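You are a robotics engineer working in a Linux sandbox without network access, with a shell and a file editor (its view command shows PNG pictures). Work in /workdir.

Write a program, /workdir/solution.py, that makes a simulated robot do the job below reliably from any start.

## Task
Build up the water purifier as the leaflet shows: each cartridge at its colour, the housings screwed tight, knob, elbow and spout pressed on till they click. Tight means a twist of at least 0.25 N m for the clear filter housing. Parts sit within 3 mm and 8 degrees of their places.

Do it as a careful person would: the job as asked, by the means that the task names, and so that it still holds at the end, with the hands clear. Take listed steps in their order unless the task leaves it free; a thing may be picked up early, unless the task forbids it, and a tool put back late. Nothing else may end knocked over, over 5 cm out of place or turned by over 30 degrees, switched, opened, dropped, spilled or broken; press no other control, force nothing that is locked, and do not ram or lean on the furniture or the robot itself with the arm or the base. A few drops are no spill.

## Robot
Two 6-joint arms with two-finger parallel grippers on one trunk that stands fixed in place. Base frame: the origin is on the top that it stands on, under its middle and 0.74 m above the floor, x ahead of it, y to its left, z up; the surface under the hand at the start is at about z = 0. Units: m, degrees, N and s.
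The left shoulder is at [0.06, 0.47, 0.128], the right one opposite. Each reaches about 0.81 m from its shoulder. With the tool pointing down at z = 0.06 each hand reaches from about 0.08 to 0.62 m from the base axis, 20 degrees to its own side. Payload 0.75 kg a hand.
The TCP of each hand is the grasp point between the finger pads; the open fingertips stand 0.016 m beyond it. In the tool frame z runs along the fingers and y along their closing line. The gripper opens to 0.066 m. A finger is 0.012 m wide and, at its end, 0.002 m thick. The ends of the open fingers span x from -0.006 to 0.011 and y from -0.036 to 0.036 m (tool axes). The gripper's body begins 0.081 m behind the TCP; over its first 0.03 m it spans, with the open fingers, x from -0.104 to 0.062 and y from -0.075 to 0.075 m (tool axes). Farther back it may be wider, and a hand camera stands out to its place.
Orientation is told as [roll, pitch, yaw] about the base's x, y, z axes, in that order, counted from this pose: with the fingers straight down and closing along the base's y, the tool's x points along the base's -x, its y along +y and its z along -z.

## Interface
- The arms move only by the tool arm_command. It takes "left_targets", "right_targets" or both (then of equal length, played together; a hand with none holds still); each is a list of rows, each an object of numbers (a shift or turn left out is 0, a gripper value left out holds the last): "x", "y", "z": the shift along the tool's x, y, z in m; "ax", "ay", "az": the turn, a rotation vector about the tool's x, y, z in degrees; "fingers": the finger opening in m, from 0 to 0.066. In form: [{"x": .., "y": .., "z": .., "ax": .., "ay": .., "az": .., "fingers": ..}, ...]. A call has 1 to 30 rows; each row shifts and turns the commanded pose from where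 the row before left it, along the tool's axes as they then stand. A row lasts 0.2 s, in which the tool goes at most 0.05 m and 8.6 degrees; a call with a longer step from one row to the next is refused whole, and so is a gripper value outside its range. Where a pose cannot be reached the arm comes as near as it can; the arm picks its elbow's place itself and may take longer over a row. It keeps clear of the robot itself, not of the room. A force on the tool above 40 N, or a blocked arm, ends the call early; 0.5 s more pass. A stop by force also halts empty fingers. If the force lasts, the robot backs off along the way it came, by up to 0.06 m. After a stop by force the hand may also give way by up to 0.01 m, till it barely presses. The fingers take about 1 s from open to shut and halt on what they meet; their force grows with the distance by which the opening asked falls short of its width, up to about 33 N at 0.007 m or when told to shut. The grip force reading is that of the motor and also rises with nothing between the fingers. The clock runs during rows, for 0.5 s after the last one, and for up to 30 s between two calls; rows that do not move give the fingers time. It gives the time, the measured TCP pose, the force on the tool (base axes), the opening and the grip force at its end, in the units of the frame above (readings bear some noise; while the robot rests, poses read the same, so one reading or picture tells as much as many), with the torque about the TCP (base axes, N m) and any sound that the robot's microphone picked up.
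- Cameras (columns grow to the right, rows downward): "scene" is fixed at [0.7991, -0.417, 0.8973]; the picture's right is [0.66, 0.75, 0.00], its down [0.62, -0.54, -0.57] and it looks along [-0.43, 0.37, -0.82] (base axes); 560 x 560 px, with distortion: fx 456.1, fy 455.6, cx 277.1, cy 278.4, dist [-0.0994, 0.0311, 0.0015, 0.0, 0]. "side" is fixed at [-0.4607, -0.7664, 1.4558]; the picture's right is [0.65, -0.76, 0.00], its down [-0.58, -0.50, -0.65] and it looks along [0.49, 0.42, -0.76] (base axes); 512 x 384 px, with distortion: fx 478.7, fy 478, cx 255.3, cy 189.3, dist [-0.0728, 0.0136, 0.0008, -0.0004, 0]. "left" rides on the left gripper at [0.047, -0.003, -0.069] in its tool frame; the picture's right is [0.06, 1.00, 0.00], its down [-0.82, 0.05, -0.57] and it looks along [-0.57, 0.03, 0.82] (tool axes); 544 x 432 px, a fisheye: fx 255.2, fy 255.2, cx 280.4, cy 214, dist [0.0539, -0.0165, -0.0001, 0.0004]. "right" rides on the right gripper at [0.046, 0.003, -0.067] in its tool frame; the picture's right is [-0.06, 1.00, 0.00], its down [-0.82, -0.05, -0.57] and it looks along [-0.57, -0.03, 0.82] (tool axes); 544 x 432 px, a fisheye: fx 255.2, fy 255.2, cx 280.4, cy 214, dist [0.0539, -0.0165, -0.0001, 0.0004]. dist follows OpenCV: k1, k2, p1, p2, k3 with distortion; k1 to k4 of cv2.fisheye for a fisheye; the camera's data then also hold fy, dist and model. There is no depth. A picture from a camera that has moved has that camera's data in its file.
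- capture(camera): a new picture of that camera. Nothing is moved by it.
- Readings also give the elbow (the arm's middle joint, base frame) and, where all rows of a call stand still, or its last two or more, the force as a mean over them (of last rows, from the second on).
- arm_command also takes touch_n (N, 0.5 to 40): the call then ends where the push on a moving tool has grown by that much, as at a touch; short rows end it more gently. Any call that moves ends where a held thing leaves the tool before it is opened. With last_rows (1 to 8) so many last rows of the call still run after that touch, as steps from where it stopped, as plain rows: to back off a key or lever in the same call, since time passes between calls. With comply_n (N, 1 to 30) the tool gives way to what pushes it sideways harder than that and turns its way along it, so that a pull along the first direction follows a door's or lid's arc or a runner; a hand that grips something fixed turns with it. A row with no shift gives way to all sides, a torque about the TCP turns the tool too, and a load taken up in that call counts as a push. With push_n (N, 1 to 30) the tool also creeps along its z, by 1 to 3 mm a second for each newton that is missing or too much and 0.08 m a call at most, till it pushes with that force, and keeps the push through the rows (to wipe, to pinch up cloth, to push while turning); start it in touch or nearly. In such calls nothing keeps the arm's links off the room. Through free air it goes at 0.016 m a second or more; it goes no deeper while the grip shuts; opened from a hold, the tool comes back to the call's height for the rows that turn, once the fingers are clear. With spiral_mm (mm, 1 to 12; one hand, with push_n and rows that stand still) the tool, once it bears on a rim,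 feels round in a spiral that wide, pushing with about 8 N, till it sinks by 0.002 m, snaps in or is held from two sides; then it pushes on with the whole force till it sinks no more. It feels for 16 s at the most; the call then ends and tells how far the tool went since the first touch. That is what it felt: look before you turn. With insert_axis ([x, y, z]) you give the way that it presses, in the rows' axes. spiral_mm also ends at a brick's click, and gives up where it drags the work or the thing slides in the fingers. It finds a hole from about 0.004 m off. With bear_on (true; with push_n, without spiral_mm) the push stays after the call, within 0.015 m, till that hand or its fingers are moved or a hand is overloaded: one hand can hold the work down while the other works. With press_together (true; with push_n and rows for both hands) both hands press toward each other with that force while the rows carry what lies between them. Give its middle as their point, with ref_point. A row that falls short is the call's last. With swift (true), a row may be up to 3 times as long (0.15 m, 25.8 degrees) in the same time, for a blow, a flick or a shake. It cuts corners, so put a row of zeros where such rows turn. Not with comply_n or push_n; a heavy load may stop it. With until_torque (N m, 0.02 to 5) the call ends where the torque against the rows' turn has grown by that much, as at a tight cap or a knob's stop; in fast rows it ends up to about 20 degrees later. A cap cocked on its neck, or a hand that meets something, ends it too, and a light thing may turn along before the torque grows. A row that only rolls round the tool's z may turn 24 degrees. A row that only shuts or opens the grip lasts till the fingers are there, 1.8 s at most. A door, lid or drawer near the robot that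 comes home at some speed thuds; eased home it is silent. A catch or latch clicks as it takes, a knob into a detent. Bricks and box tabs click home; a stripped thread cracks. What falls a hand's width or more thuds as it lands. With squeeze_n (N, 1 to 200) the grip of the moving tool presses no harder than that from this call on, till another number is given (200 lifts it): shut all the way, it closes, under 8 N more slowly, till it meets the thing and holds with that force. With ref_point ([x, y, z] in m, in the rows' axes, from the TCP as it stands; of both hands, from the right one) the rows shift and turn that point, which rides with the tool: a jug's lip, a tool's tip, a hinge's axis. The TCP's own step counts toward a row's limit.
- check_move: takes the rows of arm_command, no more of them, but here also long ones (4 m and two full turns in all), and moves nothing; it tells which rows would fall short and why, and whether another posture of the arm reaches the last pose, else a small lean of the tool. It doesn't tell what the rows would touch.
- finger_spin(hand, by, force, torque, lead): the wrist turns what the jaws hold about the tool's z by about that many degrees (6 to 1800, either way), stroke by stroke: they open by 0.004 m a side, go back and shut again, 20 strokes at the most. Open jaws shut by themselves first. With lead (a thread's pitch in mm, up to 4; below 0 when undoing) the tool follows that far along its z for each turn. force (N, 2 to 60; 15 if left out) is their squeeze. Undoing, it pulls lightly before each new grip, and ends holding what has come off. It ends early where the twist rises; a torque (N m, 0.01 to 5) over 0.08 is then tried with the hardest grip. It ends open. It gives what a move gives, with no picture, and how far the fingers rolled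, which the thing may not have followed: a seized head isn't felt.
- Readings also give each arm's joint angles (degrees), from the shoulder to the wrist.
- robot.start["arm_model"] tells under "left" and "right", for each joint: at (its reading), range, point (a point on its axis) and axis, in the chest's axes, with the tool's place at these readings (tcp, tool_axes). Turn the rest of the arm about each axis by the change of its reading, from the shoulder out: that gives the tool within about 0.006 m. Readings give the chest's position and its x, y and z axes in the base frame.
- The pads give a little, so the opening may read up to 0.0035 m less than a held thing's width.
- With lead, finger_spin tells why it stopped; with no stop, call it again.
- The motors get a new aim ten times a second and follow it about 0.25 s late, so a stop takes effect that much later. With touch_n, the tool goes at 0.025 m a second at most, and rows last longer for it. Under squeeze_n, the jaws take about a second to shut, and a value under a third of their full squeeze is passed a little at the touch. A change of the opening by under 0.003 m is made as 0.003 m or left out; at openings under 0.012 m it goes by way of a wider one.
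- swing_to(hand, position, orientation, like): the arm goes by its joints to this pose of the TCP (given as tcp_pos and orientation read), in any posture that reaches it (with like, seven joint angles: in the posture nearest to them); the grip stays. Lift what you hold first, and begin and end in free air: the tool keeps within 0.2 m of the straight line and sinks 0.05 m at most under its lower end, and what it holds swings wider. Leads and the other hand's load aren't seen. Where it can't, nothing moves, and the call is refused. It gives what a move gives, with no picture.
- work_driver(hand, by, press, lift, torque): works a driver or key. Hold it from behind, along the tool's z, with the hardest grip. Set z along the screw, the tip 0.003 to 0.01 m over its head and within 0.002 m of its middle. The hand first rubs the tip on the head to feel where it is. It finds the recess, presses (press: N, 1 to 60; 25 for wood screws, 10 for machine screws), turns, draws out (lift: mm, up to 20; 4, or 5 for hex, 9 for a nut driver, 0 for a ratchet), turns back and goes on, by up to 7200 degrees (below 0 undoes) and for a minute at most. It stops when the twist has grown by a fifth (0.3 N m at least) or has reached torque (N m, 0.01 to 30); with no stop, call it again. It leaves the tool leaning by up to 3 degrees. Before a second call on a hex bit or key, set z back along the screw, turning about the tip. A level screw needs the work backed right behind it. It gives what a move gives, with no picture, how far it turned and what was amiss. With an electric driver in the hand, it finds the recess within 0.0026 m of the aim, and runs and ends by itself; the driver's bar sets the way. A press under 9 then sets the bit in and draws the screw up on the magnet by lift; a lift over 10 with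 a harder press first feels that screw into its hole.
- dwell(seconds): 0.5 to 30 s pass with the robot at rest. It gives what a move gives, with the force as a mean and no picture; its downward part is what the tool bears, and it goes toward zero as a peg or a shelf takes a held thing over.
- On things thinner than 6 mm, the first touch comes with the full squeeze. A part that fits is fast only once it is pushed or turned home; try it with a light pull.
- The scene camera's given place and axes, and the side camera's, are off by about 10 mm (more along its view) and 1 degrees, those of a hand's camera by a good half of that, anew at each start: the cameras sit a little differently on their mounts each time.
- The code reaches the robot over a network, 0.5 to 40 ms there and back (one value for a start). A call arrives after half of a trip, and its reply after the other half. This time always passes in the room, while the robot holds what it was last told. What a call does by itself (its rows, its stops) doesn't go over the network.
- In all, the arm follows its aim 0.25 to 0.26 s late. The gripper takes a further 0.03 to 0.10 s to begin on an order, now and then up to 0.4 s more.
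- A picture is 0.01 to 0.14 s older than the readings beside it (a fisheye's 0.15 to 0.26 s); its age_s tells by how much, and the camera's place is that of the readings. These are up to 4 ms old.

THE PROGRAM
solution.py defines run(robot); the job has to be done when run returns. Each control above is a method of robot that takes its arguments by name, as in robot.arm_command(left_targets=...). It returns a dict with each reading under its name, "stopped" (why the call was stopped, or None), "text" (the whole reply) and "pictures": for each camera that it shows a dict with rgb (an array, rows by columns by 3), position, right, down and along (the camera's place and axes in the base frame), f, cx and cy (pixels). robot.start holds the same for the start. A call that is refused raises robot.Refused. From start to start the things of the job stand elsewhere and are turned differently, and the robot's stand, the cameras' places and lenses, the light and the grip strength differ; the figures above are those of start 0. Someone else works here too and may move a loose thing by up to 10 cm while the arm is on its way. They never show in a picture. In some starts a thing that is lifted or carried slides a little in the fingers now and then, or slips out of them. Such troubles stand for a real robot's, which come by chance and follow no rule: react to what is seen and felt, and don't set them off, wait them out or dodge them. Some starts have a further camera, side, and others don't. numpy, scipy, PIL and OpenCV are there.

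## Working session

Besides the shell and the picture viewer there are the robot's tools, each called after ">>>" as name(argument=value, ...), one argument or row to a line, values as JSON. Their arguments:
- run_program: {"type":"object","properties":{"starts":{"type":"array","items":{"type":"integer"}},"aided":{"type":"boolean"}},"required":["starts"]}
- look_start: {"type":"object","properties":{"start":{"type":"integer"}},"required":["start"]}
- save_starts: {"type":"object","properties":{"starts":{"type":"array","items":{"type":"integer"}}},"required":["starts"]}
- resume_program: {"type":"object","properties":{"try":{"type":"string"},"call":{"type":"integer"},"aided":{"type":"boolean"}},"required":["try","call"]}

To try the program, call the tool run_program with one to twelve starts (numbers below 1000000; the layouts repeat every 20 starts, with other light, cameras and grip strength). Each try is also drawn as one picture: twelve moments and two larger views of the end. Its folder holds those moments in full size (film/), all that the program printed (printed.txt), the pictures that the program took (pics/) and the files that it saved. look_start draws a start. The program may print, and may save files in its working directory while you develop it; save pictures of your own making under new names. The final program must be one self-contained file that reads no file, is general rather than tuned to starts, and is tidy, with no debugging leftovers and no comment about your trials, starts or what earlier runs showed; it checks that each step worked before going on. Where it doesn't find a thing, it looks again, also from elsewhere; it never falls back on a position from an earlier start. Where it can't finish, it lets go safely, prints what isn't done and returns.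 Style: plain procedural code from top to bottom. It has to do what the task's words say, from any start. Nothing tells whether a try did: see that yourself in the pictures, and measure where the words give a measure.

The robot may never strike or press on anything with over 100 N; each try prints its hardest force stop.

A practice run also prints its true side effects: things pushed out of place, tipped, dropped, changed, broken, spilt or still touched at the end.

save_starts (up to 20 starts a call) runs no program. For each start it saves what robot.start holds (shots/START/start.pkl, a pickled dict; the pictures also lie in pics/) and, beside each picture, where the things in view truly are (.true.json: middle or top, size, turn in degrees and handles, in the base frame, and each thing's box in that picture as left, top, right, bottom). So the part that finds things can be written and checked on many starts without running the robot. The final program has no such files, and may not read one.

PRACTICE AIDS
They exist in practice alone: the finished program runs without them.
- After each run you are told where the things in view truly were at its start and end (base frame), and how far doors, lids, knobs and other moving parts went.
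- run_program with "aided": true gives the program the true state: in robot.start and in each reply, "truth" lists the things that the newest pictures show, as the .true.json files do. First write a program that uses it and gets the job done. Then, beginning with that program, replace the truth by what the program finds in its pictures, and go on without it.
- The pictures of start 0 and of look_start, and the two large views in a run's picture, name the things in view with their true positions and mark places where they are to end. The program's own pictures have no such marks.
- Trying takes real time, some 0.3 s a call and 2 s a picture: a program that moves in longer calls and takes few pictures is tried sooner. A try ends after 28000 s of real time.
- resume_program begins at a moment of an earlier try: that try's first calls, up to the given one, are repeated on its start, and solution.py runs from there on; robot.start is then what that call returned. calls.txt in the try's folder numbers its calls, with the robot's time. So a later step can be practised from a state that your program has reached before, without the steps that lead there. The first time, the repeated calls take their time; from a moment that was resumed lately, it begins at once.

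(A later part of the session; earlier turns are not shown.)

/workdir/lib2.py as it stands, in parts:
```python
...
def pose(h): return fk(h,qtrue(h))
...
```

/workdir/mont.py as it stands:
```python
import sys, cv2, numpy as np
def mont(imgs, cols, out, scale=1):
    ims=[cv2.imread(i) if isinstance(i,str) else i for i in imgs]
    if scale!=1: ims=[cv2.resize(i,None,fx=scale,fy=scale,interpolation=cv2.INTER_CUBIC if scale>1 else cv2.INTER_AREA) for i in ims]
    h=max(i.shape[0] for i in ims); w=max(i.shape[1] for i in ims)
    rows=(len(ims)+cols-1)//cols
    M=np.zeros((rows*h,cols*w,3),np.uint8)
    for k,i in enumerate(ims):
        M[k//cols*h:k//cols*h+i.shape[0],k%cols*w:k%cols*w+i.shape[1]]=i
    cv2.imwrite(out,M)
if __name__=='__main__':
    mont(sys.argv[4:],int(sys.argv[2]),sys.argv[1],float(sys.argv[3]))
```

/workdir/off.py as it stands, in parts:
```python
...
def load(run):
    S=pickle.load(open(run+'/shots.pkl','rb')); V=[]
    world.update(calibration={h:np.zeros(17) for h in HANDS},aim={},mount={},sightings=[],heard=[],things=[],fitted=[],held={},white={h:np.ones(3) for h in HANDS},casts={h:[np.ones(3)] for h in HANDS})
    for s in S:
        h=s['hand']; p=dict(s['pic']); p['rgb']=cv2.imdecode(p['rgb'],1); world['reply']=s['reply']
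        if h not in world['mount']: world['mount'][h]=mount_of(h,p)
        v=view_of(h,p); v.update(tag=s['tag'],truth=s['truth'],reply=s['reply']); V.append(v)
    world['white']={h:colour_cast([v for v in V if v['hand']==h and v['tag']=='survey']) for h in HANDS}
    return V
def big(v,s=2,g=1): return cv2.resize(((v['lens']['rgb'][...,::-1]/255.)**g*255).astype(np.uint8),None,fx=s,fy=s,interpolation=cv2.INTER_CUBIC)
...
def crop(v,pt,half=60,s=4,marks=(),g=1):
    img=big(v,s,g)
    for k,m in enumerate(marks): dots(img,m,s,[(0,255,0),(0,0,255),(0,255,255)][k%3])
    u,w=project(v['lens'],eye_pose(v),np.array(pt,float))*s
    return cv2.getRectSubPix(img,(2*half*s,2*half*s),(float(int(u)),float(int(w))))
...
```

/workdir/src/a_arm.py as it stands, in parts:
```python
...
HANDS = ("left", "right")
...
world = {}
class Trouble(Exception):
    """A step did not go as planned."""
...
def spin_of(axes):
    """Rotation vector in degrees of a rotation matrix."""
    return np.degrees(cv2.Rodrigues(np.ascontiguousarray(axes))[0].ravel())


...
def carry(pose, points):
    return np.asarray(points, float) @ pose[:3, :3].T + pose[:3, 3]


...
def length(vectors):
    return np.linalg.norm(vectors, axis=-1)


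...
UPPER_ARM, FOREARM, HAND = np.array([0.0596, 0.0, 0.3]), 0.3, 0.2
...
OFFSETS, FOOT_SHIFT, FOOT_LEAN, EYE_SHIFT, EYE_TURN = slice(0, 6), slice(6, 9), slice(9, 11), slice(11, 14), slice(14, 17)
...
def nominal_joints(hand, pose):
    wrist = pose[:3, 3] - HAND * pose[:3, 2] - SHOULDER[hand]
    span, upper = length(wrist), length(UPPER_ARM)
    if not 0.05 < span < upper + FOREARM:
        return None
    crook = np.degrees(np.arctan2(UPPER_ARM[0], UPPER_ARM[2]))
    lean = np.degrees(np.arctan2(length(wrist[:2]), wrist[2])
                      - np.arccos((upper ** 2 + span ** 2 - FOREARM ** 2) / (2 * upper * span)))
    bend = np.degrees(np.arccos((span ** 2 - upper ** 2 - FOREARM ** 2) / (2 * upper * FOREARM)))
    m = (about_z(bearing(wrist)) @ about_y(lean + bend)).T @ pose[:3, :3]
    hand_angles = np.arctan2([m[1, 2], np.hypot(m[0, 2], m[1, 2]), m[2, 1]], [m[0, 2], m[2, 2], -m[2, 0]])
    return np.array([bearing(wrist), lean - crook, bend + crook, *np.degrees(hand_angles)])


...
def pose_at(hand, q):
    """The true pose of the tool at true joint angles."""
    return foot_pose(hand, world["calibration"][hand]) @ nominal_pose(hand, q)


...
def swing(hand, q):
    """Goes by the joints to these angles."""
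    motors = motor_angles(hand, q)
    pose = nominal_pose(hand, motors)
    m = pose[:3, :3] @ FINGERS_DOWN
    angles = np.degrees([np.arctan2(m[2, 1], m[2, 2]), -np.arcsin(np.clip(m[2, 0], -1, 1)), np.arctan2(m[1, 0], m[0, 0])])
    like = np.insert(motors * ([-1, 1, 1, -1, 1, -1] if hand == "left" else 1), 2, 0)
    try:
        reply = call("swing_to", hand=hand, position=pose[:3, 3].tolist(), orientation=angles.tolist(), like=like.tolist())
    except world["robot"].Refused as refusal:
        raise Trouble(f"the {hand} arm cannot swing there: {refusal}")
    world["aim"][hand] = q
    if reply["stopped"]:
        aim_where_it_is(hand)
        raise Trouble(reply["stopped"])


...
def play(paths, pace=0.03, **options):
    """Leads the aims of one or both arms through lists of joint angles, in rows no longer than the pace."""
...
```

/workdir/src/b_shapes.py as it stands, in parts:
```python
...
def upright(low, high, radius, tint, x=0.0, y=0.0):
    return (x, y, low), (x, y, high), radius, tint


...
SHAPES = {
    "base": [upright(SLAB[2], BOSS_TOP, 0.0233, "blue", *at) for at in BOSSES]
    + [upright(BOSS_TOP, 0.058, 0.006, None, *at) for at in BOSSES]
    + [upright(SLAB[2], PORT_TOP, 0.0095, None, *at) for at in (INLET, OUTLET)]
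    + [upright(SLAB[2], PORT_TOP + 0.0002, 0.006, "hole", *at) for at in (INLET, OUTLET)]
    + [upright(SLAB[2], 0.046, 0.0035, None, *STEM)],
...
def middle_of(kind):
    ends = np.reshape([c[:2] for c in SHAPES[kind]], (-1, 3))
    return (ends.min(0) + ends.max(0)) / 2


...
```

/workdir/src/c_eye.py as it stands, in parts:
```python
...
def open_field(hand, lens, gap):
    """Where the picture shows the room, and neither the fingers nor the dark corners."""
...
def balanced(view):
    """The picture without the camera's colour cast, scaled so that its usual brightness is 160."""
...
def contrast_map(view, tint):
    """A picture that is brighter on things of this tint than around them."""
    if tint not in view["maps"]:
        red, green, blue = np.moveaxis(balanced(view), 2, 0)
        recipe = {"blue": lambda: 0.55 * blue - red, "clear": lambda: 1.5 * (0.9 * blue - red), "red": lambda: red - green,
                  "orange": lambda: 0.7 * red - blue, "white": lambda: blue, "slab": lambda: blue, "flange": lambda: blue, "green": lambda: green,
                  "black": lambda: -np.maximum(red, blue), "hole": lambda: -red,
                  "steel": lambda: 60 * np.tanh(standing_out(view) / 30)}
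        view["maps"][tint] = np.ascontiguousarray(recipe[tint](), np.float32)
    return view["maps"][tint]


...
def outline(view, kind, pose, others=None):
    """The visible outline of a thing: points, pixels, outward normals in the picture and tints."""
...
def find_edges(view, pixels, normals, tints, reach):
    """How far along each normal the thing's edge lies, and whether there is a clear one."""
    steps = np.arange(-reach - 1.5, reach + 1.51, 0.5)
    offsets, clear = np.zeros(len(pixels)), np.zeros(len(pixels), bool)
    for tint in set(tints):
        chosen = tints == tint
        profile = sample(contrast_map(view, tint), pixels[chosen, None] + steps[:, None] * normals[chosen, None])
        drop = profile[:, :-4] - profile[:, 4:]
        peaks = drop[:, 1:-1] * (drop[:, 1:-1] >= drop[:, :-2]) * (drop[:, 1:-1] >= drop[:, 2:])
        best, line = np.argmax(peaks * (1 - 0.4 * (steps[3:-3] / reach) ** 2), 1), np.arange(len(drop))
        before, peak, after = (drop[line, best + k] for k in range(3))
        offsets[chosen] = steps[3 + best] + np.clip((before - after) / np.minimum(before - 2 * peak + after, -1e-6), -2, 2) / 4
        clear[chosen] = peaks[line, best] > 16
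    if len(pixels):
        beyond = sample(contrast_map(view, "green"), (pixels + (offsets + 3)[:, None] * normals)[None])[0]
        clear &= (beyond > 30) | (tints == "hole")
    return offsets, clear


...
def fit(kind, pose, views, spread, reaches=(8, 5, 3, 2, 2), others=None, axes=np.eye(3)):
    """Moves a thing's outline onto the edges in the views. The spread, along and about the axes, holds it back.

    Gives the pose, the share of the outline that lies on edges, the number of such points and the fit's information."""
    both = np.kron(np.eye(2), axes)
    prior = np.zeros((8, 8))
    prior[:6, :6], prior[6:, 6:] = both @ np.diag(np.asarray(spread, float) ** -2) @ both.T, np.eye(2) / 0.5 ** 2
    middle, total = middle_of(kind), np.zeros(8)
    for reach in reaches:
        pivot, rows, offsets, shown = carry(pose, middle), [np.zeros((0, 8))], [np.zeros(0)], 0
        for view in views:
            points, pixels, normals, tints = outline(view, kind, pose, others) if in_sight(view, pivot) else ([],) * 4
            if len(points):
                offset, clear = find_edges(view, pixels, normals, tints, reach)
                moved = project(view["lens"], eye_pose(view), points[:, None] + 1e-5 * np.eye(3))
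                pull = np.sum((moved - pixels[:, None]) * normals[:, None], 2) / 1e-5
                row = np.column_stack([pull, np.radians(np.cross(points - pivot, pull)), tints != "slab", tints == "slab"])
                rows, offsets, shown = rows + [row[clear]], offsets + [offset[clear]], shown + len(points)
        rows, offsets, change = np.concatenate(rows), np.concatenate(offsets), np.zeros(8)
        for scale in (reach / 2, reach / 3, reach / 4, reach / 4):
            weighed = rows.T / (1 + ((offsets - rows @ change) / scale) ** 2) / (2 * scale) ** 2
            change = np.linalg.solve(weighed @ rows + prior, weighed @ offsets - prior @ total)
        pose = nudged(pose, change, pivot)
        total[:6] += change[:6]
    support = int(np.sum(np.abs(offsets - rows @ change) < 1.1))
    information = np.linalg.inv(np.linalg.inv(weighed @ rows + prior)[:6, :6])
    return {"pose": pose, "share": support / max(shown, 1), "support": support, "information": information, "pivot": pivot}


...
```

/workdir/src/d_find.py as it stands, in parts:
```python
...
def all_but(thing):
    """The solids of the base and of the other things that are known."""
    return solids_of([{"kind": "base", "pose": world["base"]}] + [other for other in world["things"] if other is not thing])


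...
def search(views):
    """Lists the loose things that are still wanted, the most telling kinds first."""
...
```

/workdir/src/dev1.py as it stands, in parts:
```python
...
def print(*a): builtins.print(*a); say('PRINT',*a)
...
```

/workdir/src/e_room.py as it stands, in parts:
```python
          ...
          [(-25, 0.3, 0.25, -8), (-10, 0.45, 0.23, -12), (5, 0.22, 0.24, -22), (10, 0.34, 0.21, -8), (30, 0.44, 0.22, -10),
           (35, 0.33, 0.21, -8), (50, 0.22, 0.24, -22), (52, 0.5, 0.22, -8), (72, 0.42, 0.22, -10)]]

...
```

```bash
cd /workdir && grep -n "drag\|held thing" runs/022_start48/calls.txt | head; awk 'NR>=95 && NR<=125' runs/022_start48/calls.txt | cut -c1-260; tail -30 runs/022_start55/out.txt | cut -c1-200
```

```text
95 97.0 s dwell
96 97.0 s capture
97 98.5 s swing_to
98 99.5 s dwell
99 99.6 s capture
100 101.1 s swing_to
101 102.1 s dwell
102 102.1 s capture
103 103.7 s swing_to
104 104.8 s dwell
105 104.8 s capture
106 107.1 s swing_to
107 108.1 s dwell
108 108.2 s capture
109 110.1 s swing_to
110 111.1 s dwell
111 111.2 s capture
112 112.9 s swing_to
113 114.0 s dwell
114 114.0 s capture
115 115.8 s swing_to
116 116.8 s dwell
117 116.9 s capture
118 133.4 s arm_command
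119 134.7 s swing_to
120 135.5 s swing_to
121 138.6 s swing_to
122 140.4 s arm_command
123 141.4 s dwell
124 141.4 s capture
125 142.4 s arm_command
    try: real_run(robot)
         ~~~~~~~~^^^^^^^
  File "solution.py", line 1853, in run
    build_on(*to_do[0])
    ~~~~~~~~^^^^^^^^^^^
  File "solution.py", line 1904, in new
    fn(*a,**k); return old(*a,**k)
                       ~~~^^^^^^^^
  File "solution.py", line 1777, in build_on
    hand, thing = fit_cartridge(kind, seat)
                  ~~~~~~~~~~~~~^^^^^^^^^^^^
  File "solution.py", line 1661, in fit_cartridge
    leg = fetch(colour, turns_of(seat), 0.0135)
  File "solution.py", line 1620, in fetch
    thing = locate(kind)
  File "solution.py", line 1169, in locate
    search(survey(number + 1))
           ~~~~~~^^^^^^^^^^^^
  File "solution.py", line 1062, in survey
    travel(hand, overhead(hand, *place))
    ~~~~~~^^^^^^^^^^^^^^^^^^^^^^^^^^^^^^
  File "solution.py", line 1004, in travel
    start, end, group = joints(hand), joints_for(hand, goal), obstacles()
                        ~~~~~~^^^^^^
  File "solution.py", line 157, in joints
    return read_joints(hand) + world["calibration"][hand][OFFSETS]
           ~~~~~~~~~~~~~~~~~~^~~~~~~~~~~~~~~~~~~~~~~~~~~~~~~~~~~~~
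TypeError: unsupported operand type(s) for +: 'NoneType' and 'float'

1586.6 END cpu 275 calls 1053 pics 417
```

```bash
cd /workdir && awk 'NR>=125 && NR<=150' runs/022_start48/calls.txt | cut -c1-260; grep -v "search" runs/022_start55/out.txt | sed -n 68,100p | cut -c1-200; tail -8 runs/022_start55/calls.txt; ls runs/022_start55/pics | sed -n 9,14p
cat > dev.py <<'EOF'
exec(open('off.py').read())
import os
_C={}
def shots(run):
    if run not in _C:
        S=pickle.load(open(run+'/shots.pkl','rb'))
        P=sorted([f for f in os.listdir(run+'/pics') if f.endswith('.png') and f.split('_')[1][:-4] in HANDS and int(f.split('_')[0])>0],key=lambda f:int(f.split('_')[0]))
        if len(P)!=len(S): print('pics',len(P),'shots',len(S)); P=P[-len(S):]
        _C[run]=S,P
    return _C[run]
def shot(run,i,state=True):
    S,P=shots(run); s=S[i]
    if state: world.update(pickle.loads(s['state'])); world.setdefault('aim',{})
    p=dict(s['pic']); p['rgb']=cv2.imread(run+'/pics/'+P[i])[...,::-1].copy()
    return dict(hand=s['hand'],joints=s['joints'],lens=p,maps={},field=open_field(s['hand'],p,s['gap']),truth=s['truth'],gap=s['gap'],id=i,time=s['time'])
def toolof(v): return pose_at(v['hand'],v['joints']+world['calibration'][v['hand']][OFFSETS])
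def label(img,t): cv2.putText(img,str(t),(3,14),0,0.5,(0,255,255),1); return img
EOF
cat > t20.py <<'EOF'
exec(open('dev.py').read())
ims=[]
for run,ids in (('runs/022_start45',(81,82,84,86,87,88)),('runs/022_start55',(82,83,103,105,106,107))):
    for i in ids:
        v=shot(run,i); ims.append(label(big(v,1),i))
mont(ims,3,'tmp/a.png')
EOF
python3 t20.py
```

```text
125 142.4 s arm_command
126 143.5 s arm_command
127 144.2 s arm_command
128 145.9 s arm_command
129 147.6 s arm_command
130 148.9 s arm_command
131 150.4 s arm_command
132 151.7 s arm_command
133 152.8 s arm_command
134 153.9 s arm_command
135 155.4 s arm_command
136 156.3 s arm_command
137 157.2 s arm_command
138 157.9 s arm_command
139 158.7 s arm_command
140 159.4 s arm_command
141 160.1 s arm_command
142 161.2 s arm_command
143 162.6 s swing_to
144 163.8 s swing_to
145 164.8 s swing_to
146 166.8 s swing_to
147 168.4 s arm_command
148 169.3 s swing_to
149 171.2 s swing_to
150 172.2 s dwell
 501.6 seek base [245.7   2.5] -6.9 | true [250.   5.] -7
 506.6  examine #109 False white [161.   41.   86.9] y-7 t0 | err [-0.6 -0.6 -0.1] y-103.0 t0 share 0.00  [('white', 0.03, 4), ('white', 0.4, 38), ('white', 0.18, 13), ('white', 0.22, 22), ('white', 0
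 630.6  examine #145 False white [114.8 606.6  22.7] y-178 t91 | err [-46.9 565.  -64.3] y-103.0 t0 share 0.67  [('white', 0.13, 17), ('white', 0.14, 13), ('white', 0.15, 23), ('white', 0.12, 15), ('w
 701.8  examine #165 False white [ 109.5 -647.2   22.4] y180 t90 | err [ -52.1 -688.7  -64.6] y-103.0 t0 share 0.62  [('white', 0.0, 0), ('white', 0.15, 23), ('white', 0.08, 8), ('white', 0.07, 5), ('
 755.7 PRINT cartridge 1: it is not to be found
 772.1   base #185 (0.88, 120) d [-0.2  1.2 -0.1] 0.1
 772.1 seek base [245.5   3.7] -6.8 | true [250.   5.] -7
 840.5  examine #204 False white [486.3 110.8  46. ] y0 t2 | err [324.8  68.1 -41. ] y-103.0 t0 share 0.19  [('white', 0.11, 14), ('white', 0.32, 41), ('white', 0.26, 41), ('white', 0.15, 22), ('white
1123.6 PRINT cartridge 1: it is not to be found
1144.2   base #292 (0.83, 99) d [ 0.3  0.2 -0.1] 0.2
1144.2 seek base [245.8   3.9] -6.6 | true [250.   5.] -7
1462.2  examine #379 False white [354.1 -30.3  72.4] y-4 t6 | err [192.3 -73.2 -14.6] y-103.0 t0 share 0.33  [('white', 0.19, 21), ('white', 0.18, 28), ('white', 0.11, 10), ('white', 0.08, 12), ('whit
1516.1 PRINT cartridge 1: it is not to be found
1538.2   base #399 (0.84, 125) d [ 0.1 -0.3 -0.2] -0.1
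1538.2 seek base [245.9   3.6] -6.7 | true [250.   5.] -7
1586.6 Traceback (most recent call last):
  File "solution.py", line 1969, in run
    try: real_run(robot)
         ~~~~~~~~^^^^^^^
  File "solution.py", line 1853, in run
    build_on(*to_do[0])
    ~~~~~~~~^^^^^^^^^^^
  File "solution.py", line 1904, in new
    fn(*a,**k); return old(*a,**k)
                       ~~~^^^^^^^^
  File "solution.py", line 1777, in build_on
    hand, thing = fit_cartridge(kind, seat)
                  ~~~~~~~~~~~~~^^^^^^^^^^^^
  File "solution.py", line 1661, in fit_cartridge
    leg = fetch(colour, turns_of(seat), 0.0135)
  File "solution.py", line 1620, in fetch
    thing = locate(kind)
  File "solution.py", line 1169, in locate
1463 1581.1 s dwell
1464 1581.1 s capture
1465 1582.1 s swing_to
1466 1583.2 s dwell
1467 1583.2 s capture
1468 1585.6 s swing_to
1469 1586.6 s dwell
1470 1586.6 s capture
009_left.json
009_left.png
012_left.json
012_left.png
016_left.json
016_left.png
```

View /workdir/tmp/a.png

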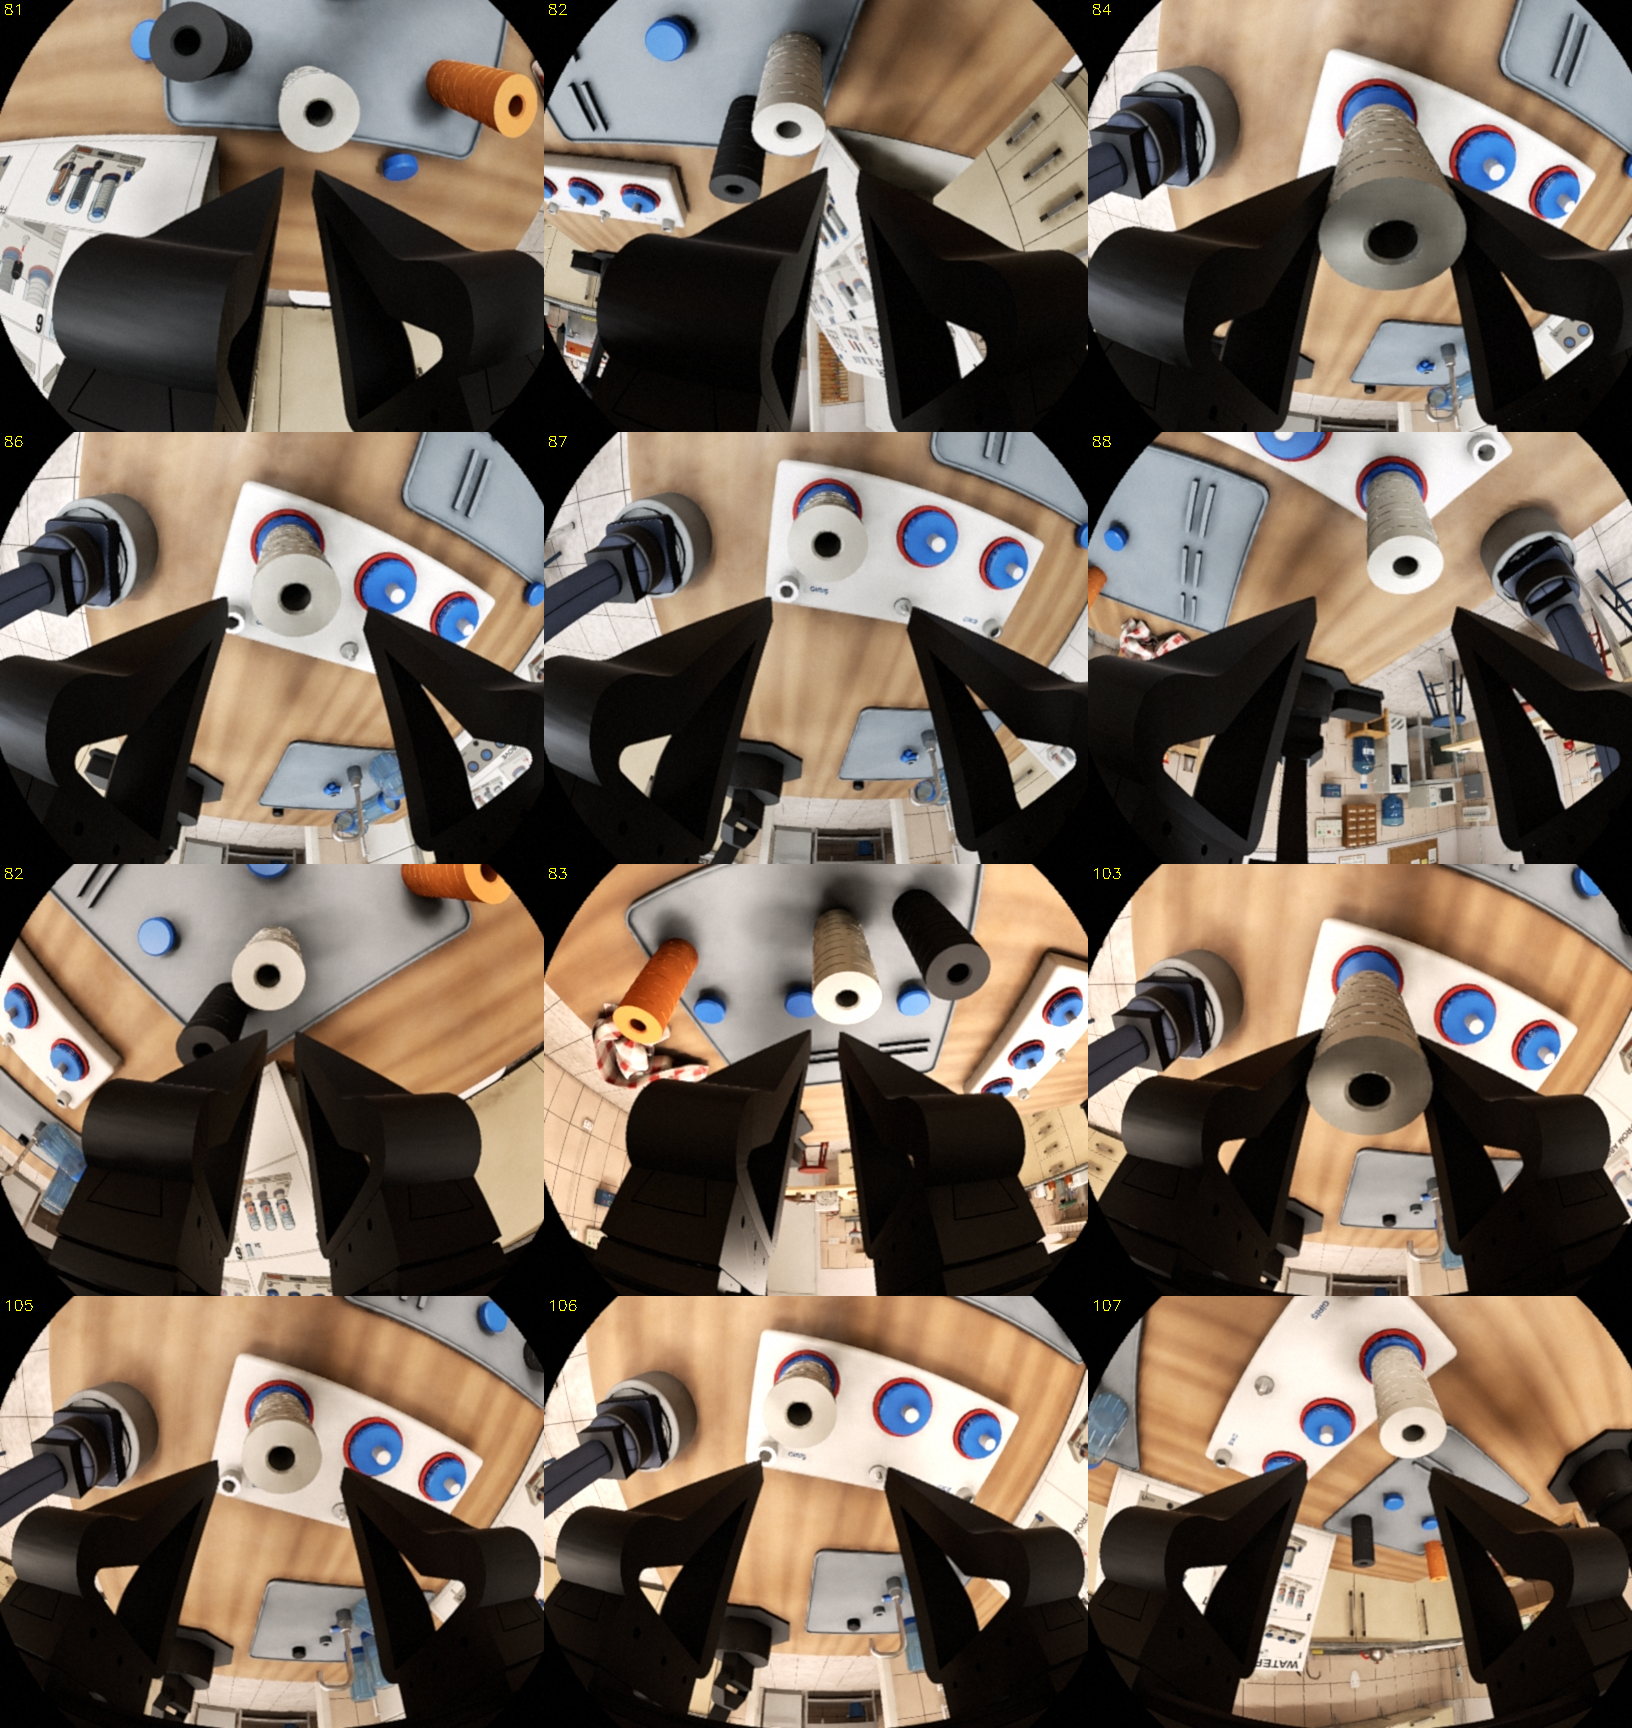

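```bash
cd /workdir && cat > ed.py <<'EOF'
import sys
def rep(f,a,b,n=1):
    s=open('/workdir/src/'+f).read()
    assert s.count(a)==n,(f,a[:60],s.count(a))
    open('/workdir/src/'+f,'w').write(s.replace(a,b))
def redef(f,name,new):
    import re
    s=open('/workdir/src/'+f).read()
    m=re.search(r'^def '+name+r'\(.*?(?=^\S|\Z)',s,re.S|re.M) if False else None
    i=s.index('\ndef '+name+'(')+1
    m=re.search(r'\n\n\n|\n*\Z',s[i:])
    j=i+m.start()
    new=new.strip('\n')
    if new: s=s[:i]+new+s[j:]
    else: s=s[:i-3]+s[j:]
    open('/workdir/src/'+f,'w').write(s)
EOF
cat > e1.py <<'EOF'
from ed import *
rep('a_arm.py','''    span, upper = length(wrist), length(UPPER_ARM)
    if not 0.05 < span < upper + FOREARM:
        return None
''','''    upper = length(UPPER_ARM)
    span = min(length(wrist), upper + FOREARM - 1e-6)
    if not 0.05 < length(wrist) < span + 0.002:
        return None
''')
rep('a_arm.py','''    except world["robot"].Refused as refusal:
        raise Trouble(f"the {hand} arm cannot swing there: {refusal}")
''','''    except world["robot"].Refused:
        return play({hand: [q]})
''')
rep('c_eye.py','''"white": lambda: blue, "slab": lambda: blue, "flange": lambda: blue, "green": lambda: green,
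''','''"slab": lambda: blue, "flange": lambda: blue, "green": lambda: green,
                  "white": lambda: balanced(view),
''')
rep('c_eye.py','''    """A picture that is brighter on things of this tint than around them."""''','''    """A picture that is brighter on things of this tint than around them. White may be lit or shaded: any change counts."""''')
rep('c_eye.py','''        drop = profile[:, :-4] - profile[:, 4:]
''','''        drop = profile[:, :-4] - profile[:, 4:]
        drop = length(drop) if drop.ndim == 3 else drop
''')
rep('c_eye.py','''    return {"pose": pose, "share": support / max(shown, 1), "support": support, "information": information, "pivot": pivot}''',
'''    return {"pose": pose, "share": support / max(shown, 1), "support": support, "shown": shown,
            "information": information, "pivot": pivot}''')
rep('e_room.py','(52, 0.5, 0.22, -8)','(52, 0.48, 0.21, -3)')
EOF
python3 e1.py
cat > t21.py <<'EOF'
exec(open('dev.py').read())
ims=[]
def show(v,kind,pose,others=None,half=70,s=3):
    pts,px,nr,ti=outline(v,kind,pose,others); off,cl=find_edges(v,px,nr,ti,2)
    ok=cl&(abs(off)<1.5)
    return crop(v,carry(pose,middle_of(kind)),half,s,[px[ok],px[~ok]])
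for run,ids in (('runs/022_start45',(81,82,84,85,86,87,88)),('runs/022_start55',(82,83,103,105,106,107))):
    for i in ids:
        v=shot(run,i); h=v['hand']
        if h in world['held']: pose=toolof(v)@world['held'][h]['in_hand']; others=all_but(None); sp=[0.002, 0.0007, 0.002, 1, 3, 1]
        else:
            t=[t for t in world['things'] if t['kind']=='white'][0]; pose=t['pose']; others=all_but(t); sp=[0.002, 0.002, 0.003, 3, 3, 5]
        r=fit('white',pose,[v],sp,(6,4,3,2),others)
        print(i,round(r['share'],2),r['support'],(r['pivot']-carry(pose,middle_of('white')))*1e3,spin_of(r['pose'][:3,:3]@pose[:3,:3].T))
        ims.append(label(show(v,'white',r['pose'],others,100 if h in world['held'] else 100,2),i))
mont(ims[:12],4,'tmp/a.png')
EOF
python3 t21.py
```

```text
81 0.82 64 [ 0.432 -0.001  1.019] [ 0.219  0.088 -0.005]
82 0.6 47 [ 0.743 -0.249 -0.096] [-1.39   0.168  0.007]
84 0.75 42 [ 0.208 -0.057  0.996] [-0.23  -0.924 -0.005]
85 0.66 37 [ 0.193 -0.033  1.005] [-0.347 -0.918 -0.006]
86 0.76 59 [0.327 0.318 1.146] [-0.027  0.298 -0.005]
87 0.68 53 [ 0.793 -0.107  0.885] [ 0.204  0.369 -0.001]
88 0.88 69 [ 0.535 -0.803  0.483] [-0.408 -0.095  0.003]
82 0.69 54 [-0.014 -0.435  0.379] [ 0.109 -0.012 -0.001]
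83 0.71 55 [ 1.13  -0.201  0.044] [ 0.466  0.261 -0.008]
103 0.85 47 [-0.255  0.409  0.257] [ 0.163 -0.493  0.002]
105 0.81 63 [-0.417  0.897  0.702] [ 0.084  0.219 -0.003]
106 0.69 54 [0.295 1.509 0.195] [ 0.039  0.578 -0.002]
107 0.83 65 [-0.013 -0.15   1.109] [ 0.108 -0.199 -0.001]
```

View /workdir/tmp/a.png

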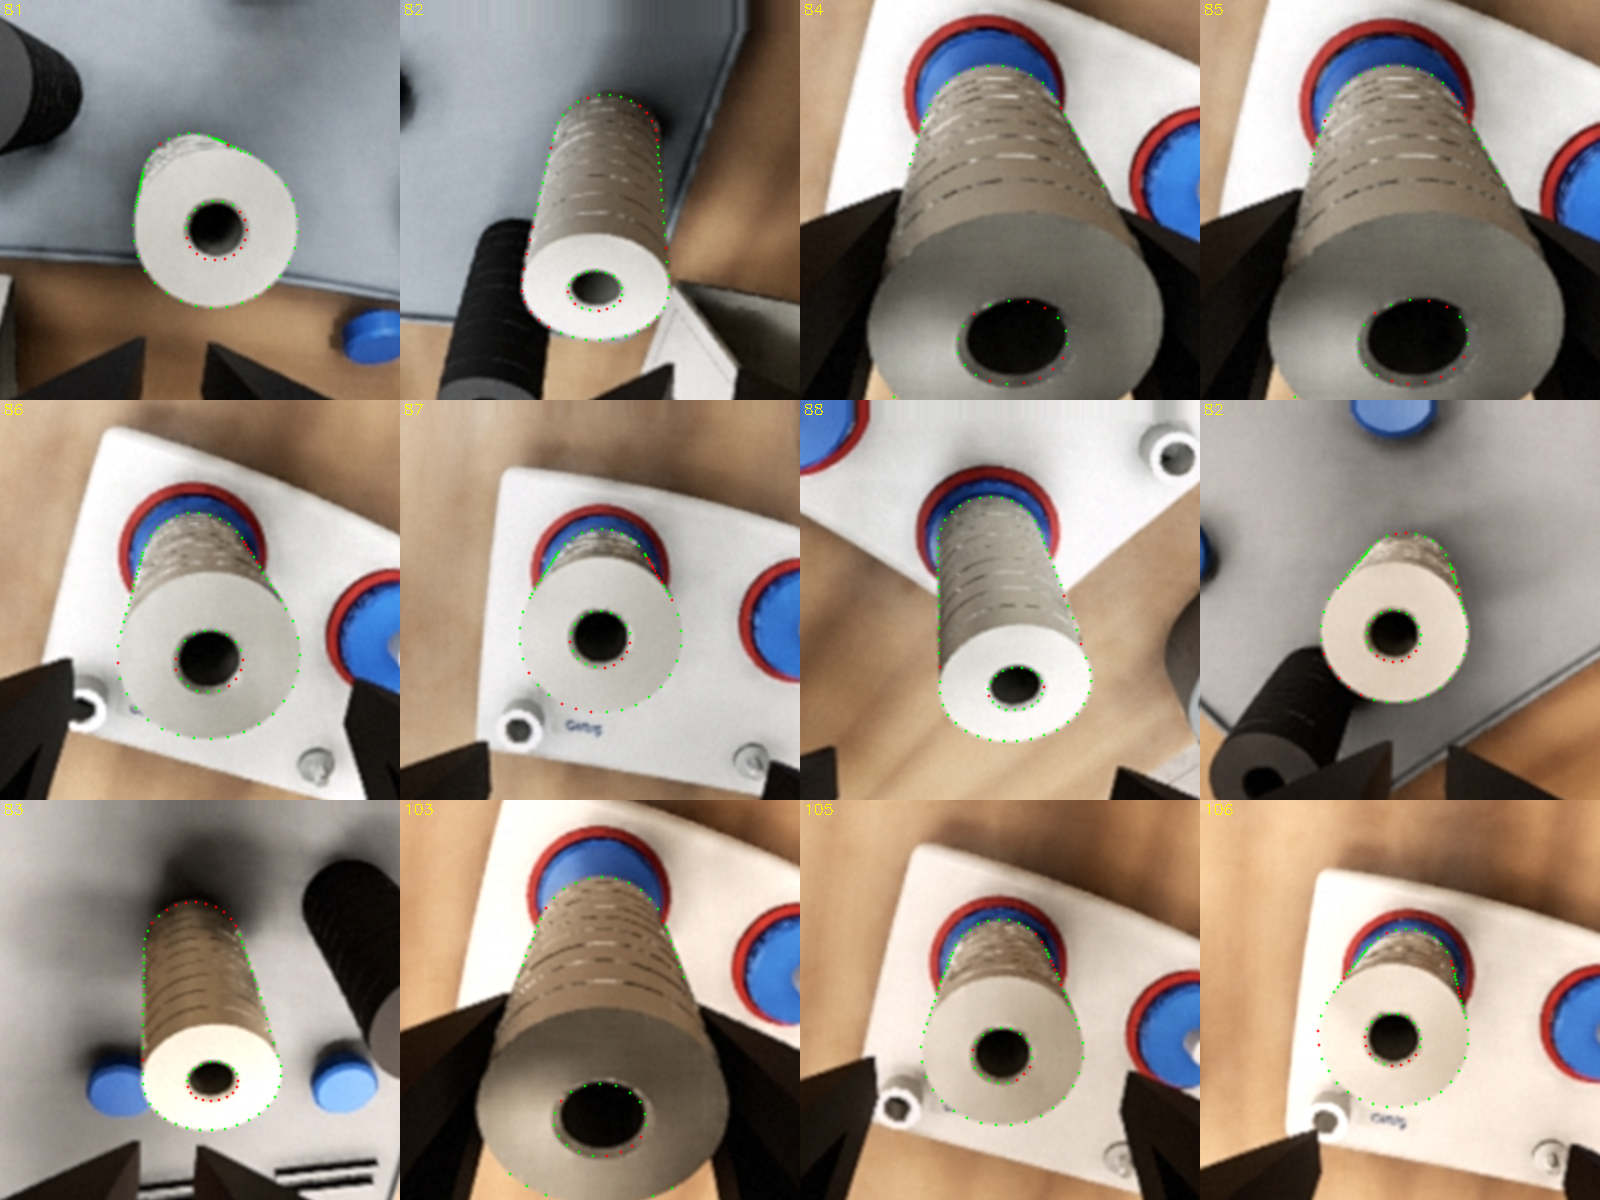

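```bash
cd /workdir && cat > t21b.py <<'EOF'
exec(open('dev.py').read())
D=[]
for run,ids in (('runs/022_start45',(81,82,84,85,86,87,88)),('runs/022_start55',(82,83,103,105,106,107))):
    for i in ids: D.append((run,i))
for R in (0.0187,0.019,0.0193):
  for r in (0.0062,0.0066):
    SHAPES['white']=[upright(0, 0.085, R, 'white'), upright(-0.0002, 0.0852, r, "hole")]; out=[]
    for run,i in D:
        v=shot(run,i); h=v['hand']
        if h in world['held']: pose=toolof(v)@world['held'][h]['in_hand']; others=all_but(None); sp=[0.002, 0.0007, 0.002, 1, 3, 1]
        else:
            t=[t for t in world['things'] if t['kind']=='white'][0]; pose=t['pose']; others=all_but(t); sp=[0.002, 0.002, 0.003, 3, 3, 5]
        f=fit('white',pose,[v],sp,(6,4,3,2),others); out.append([f['share'],(f['pivot']-carry(pose,middle_of('white')))[2]*1e3])
    print(R,r,np.mean(out,0),np.min(out,0))
EOF
python3 t21b.py
```

```text
0.0187 0.0062 [0.842 1.428] [0.722 0.206]
0.0187 0.0066 [0.766 1.43 ] [0.667 0.255]
0.019 0.0062 [0.862 0.581] [0.727 0.032]
0.019 0.0066 [0.809 0.736] [0.688 0.148]
0.0193 0.0062 [ 0.864 -0.334] [ 0.727 -1.304]
0.0193 0.0066 [ 0.829 -0.11 ] [ 0.701 -0.605]
```

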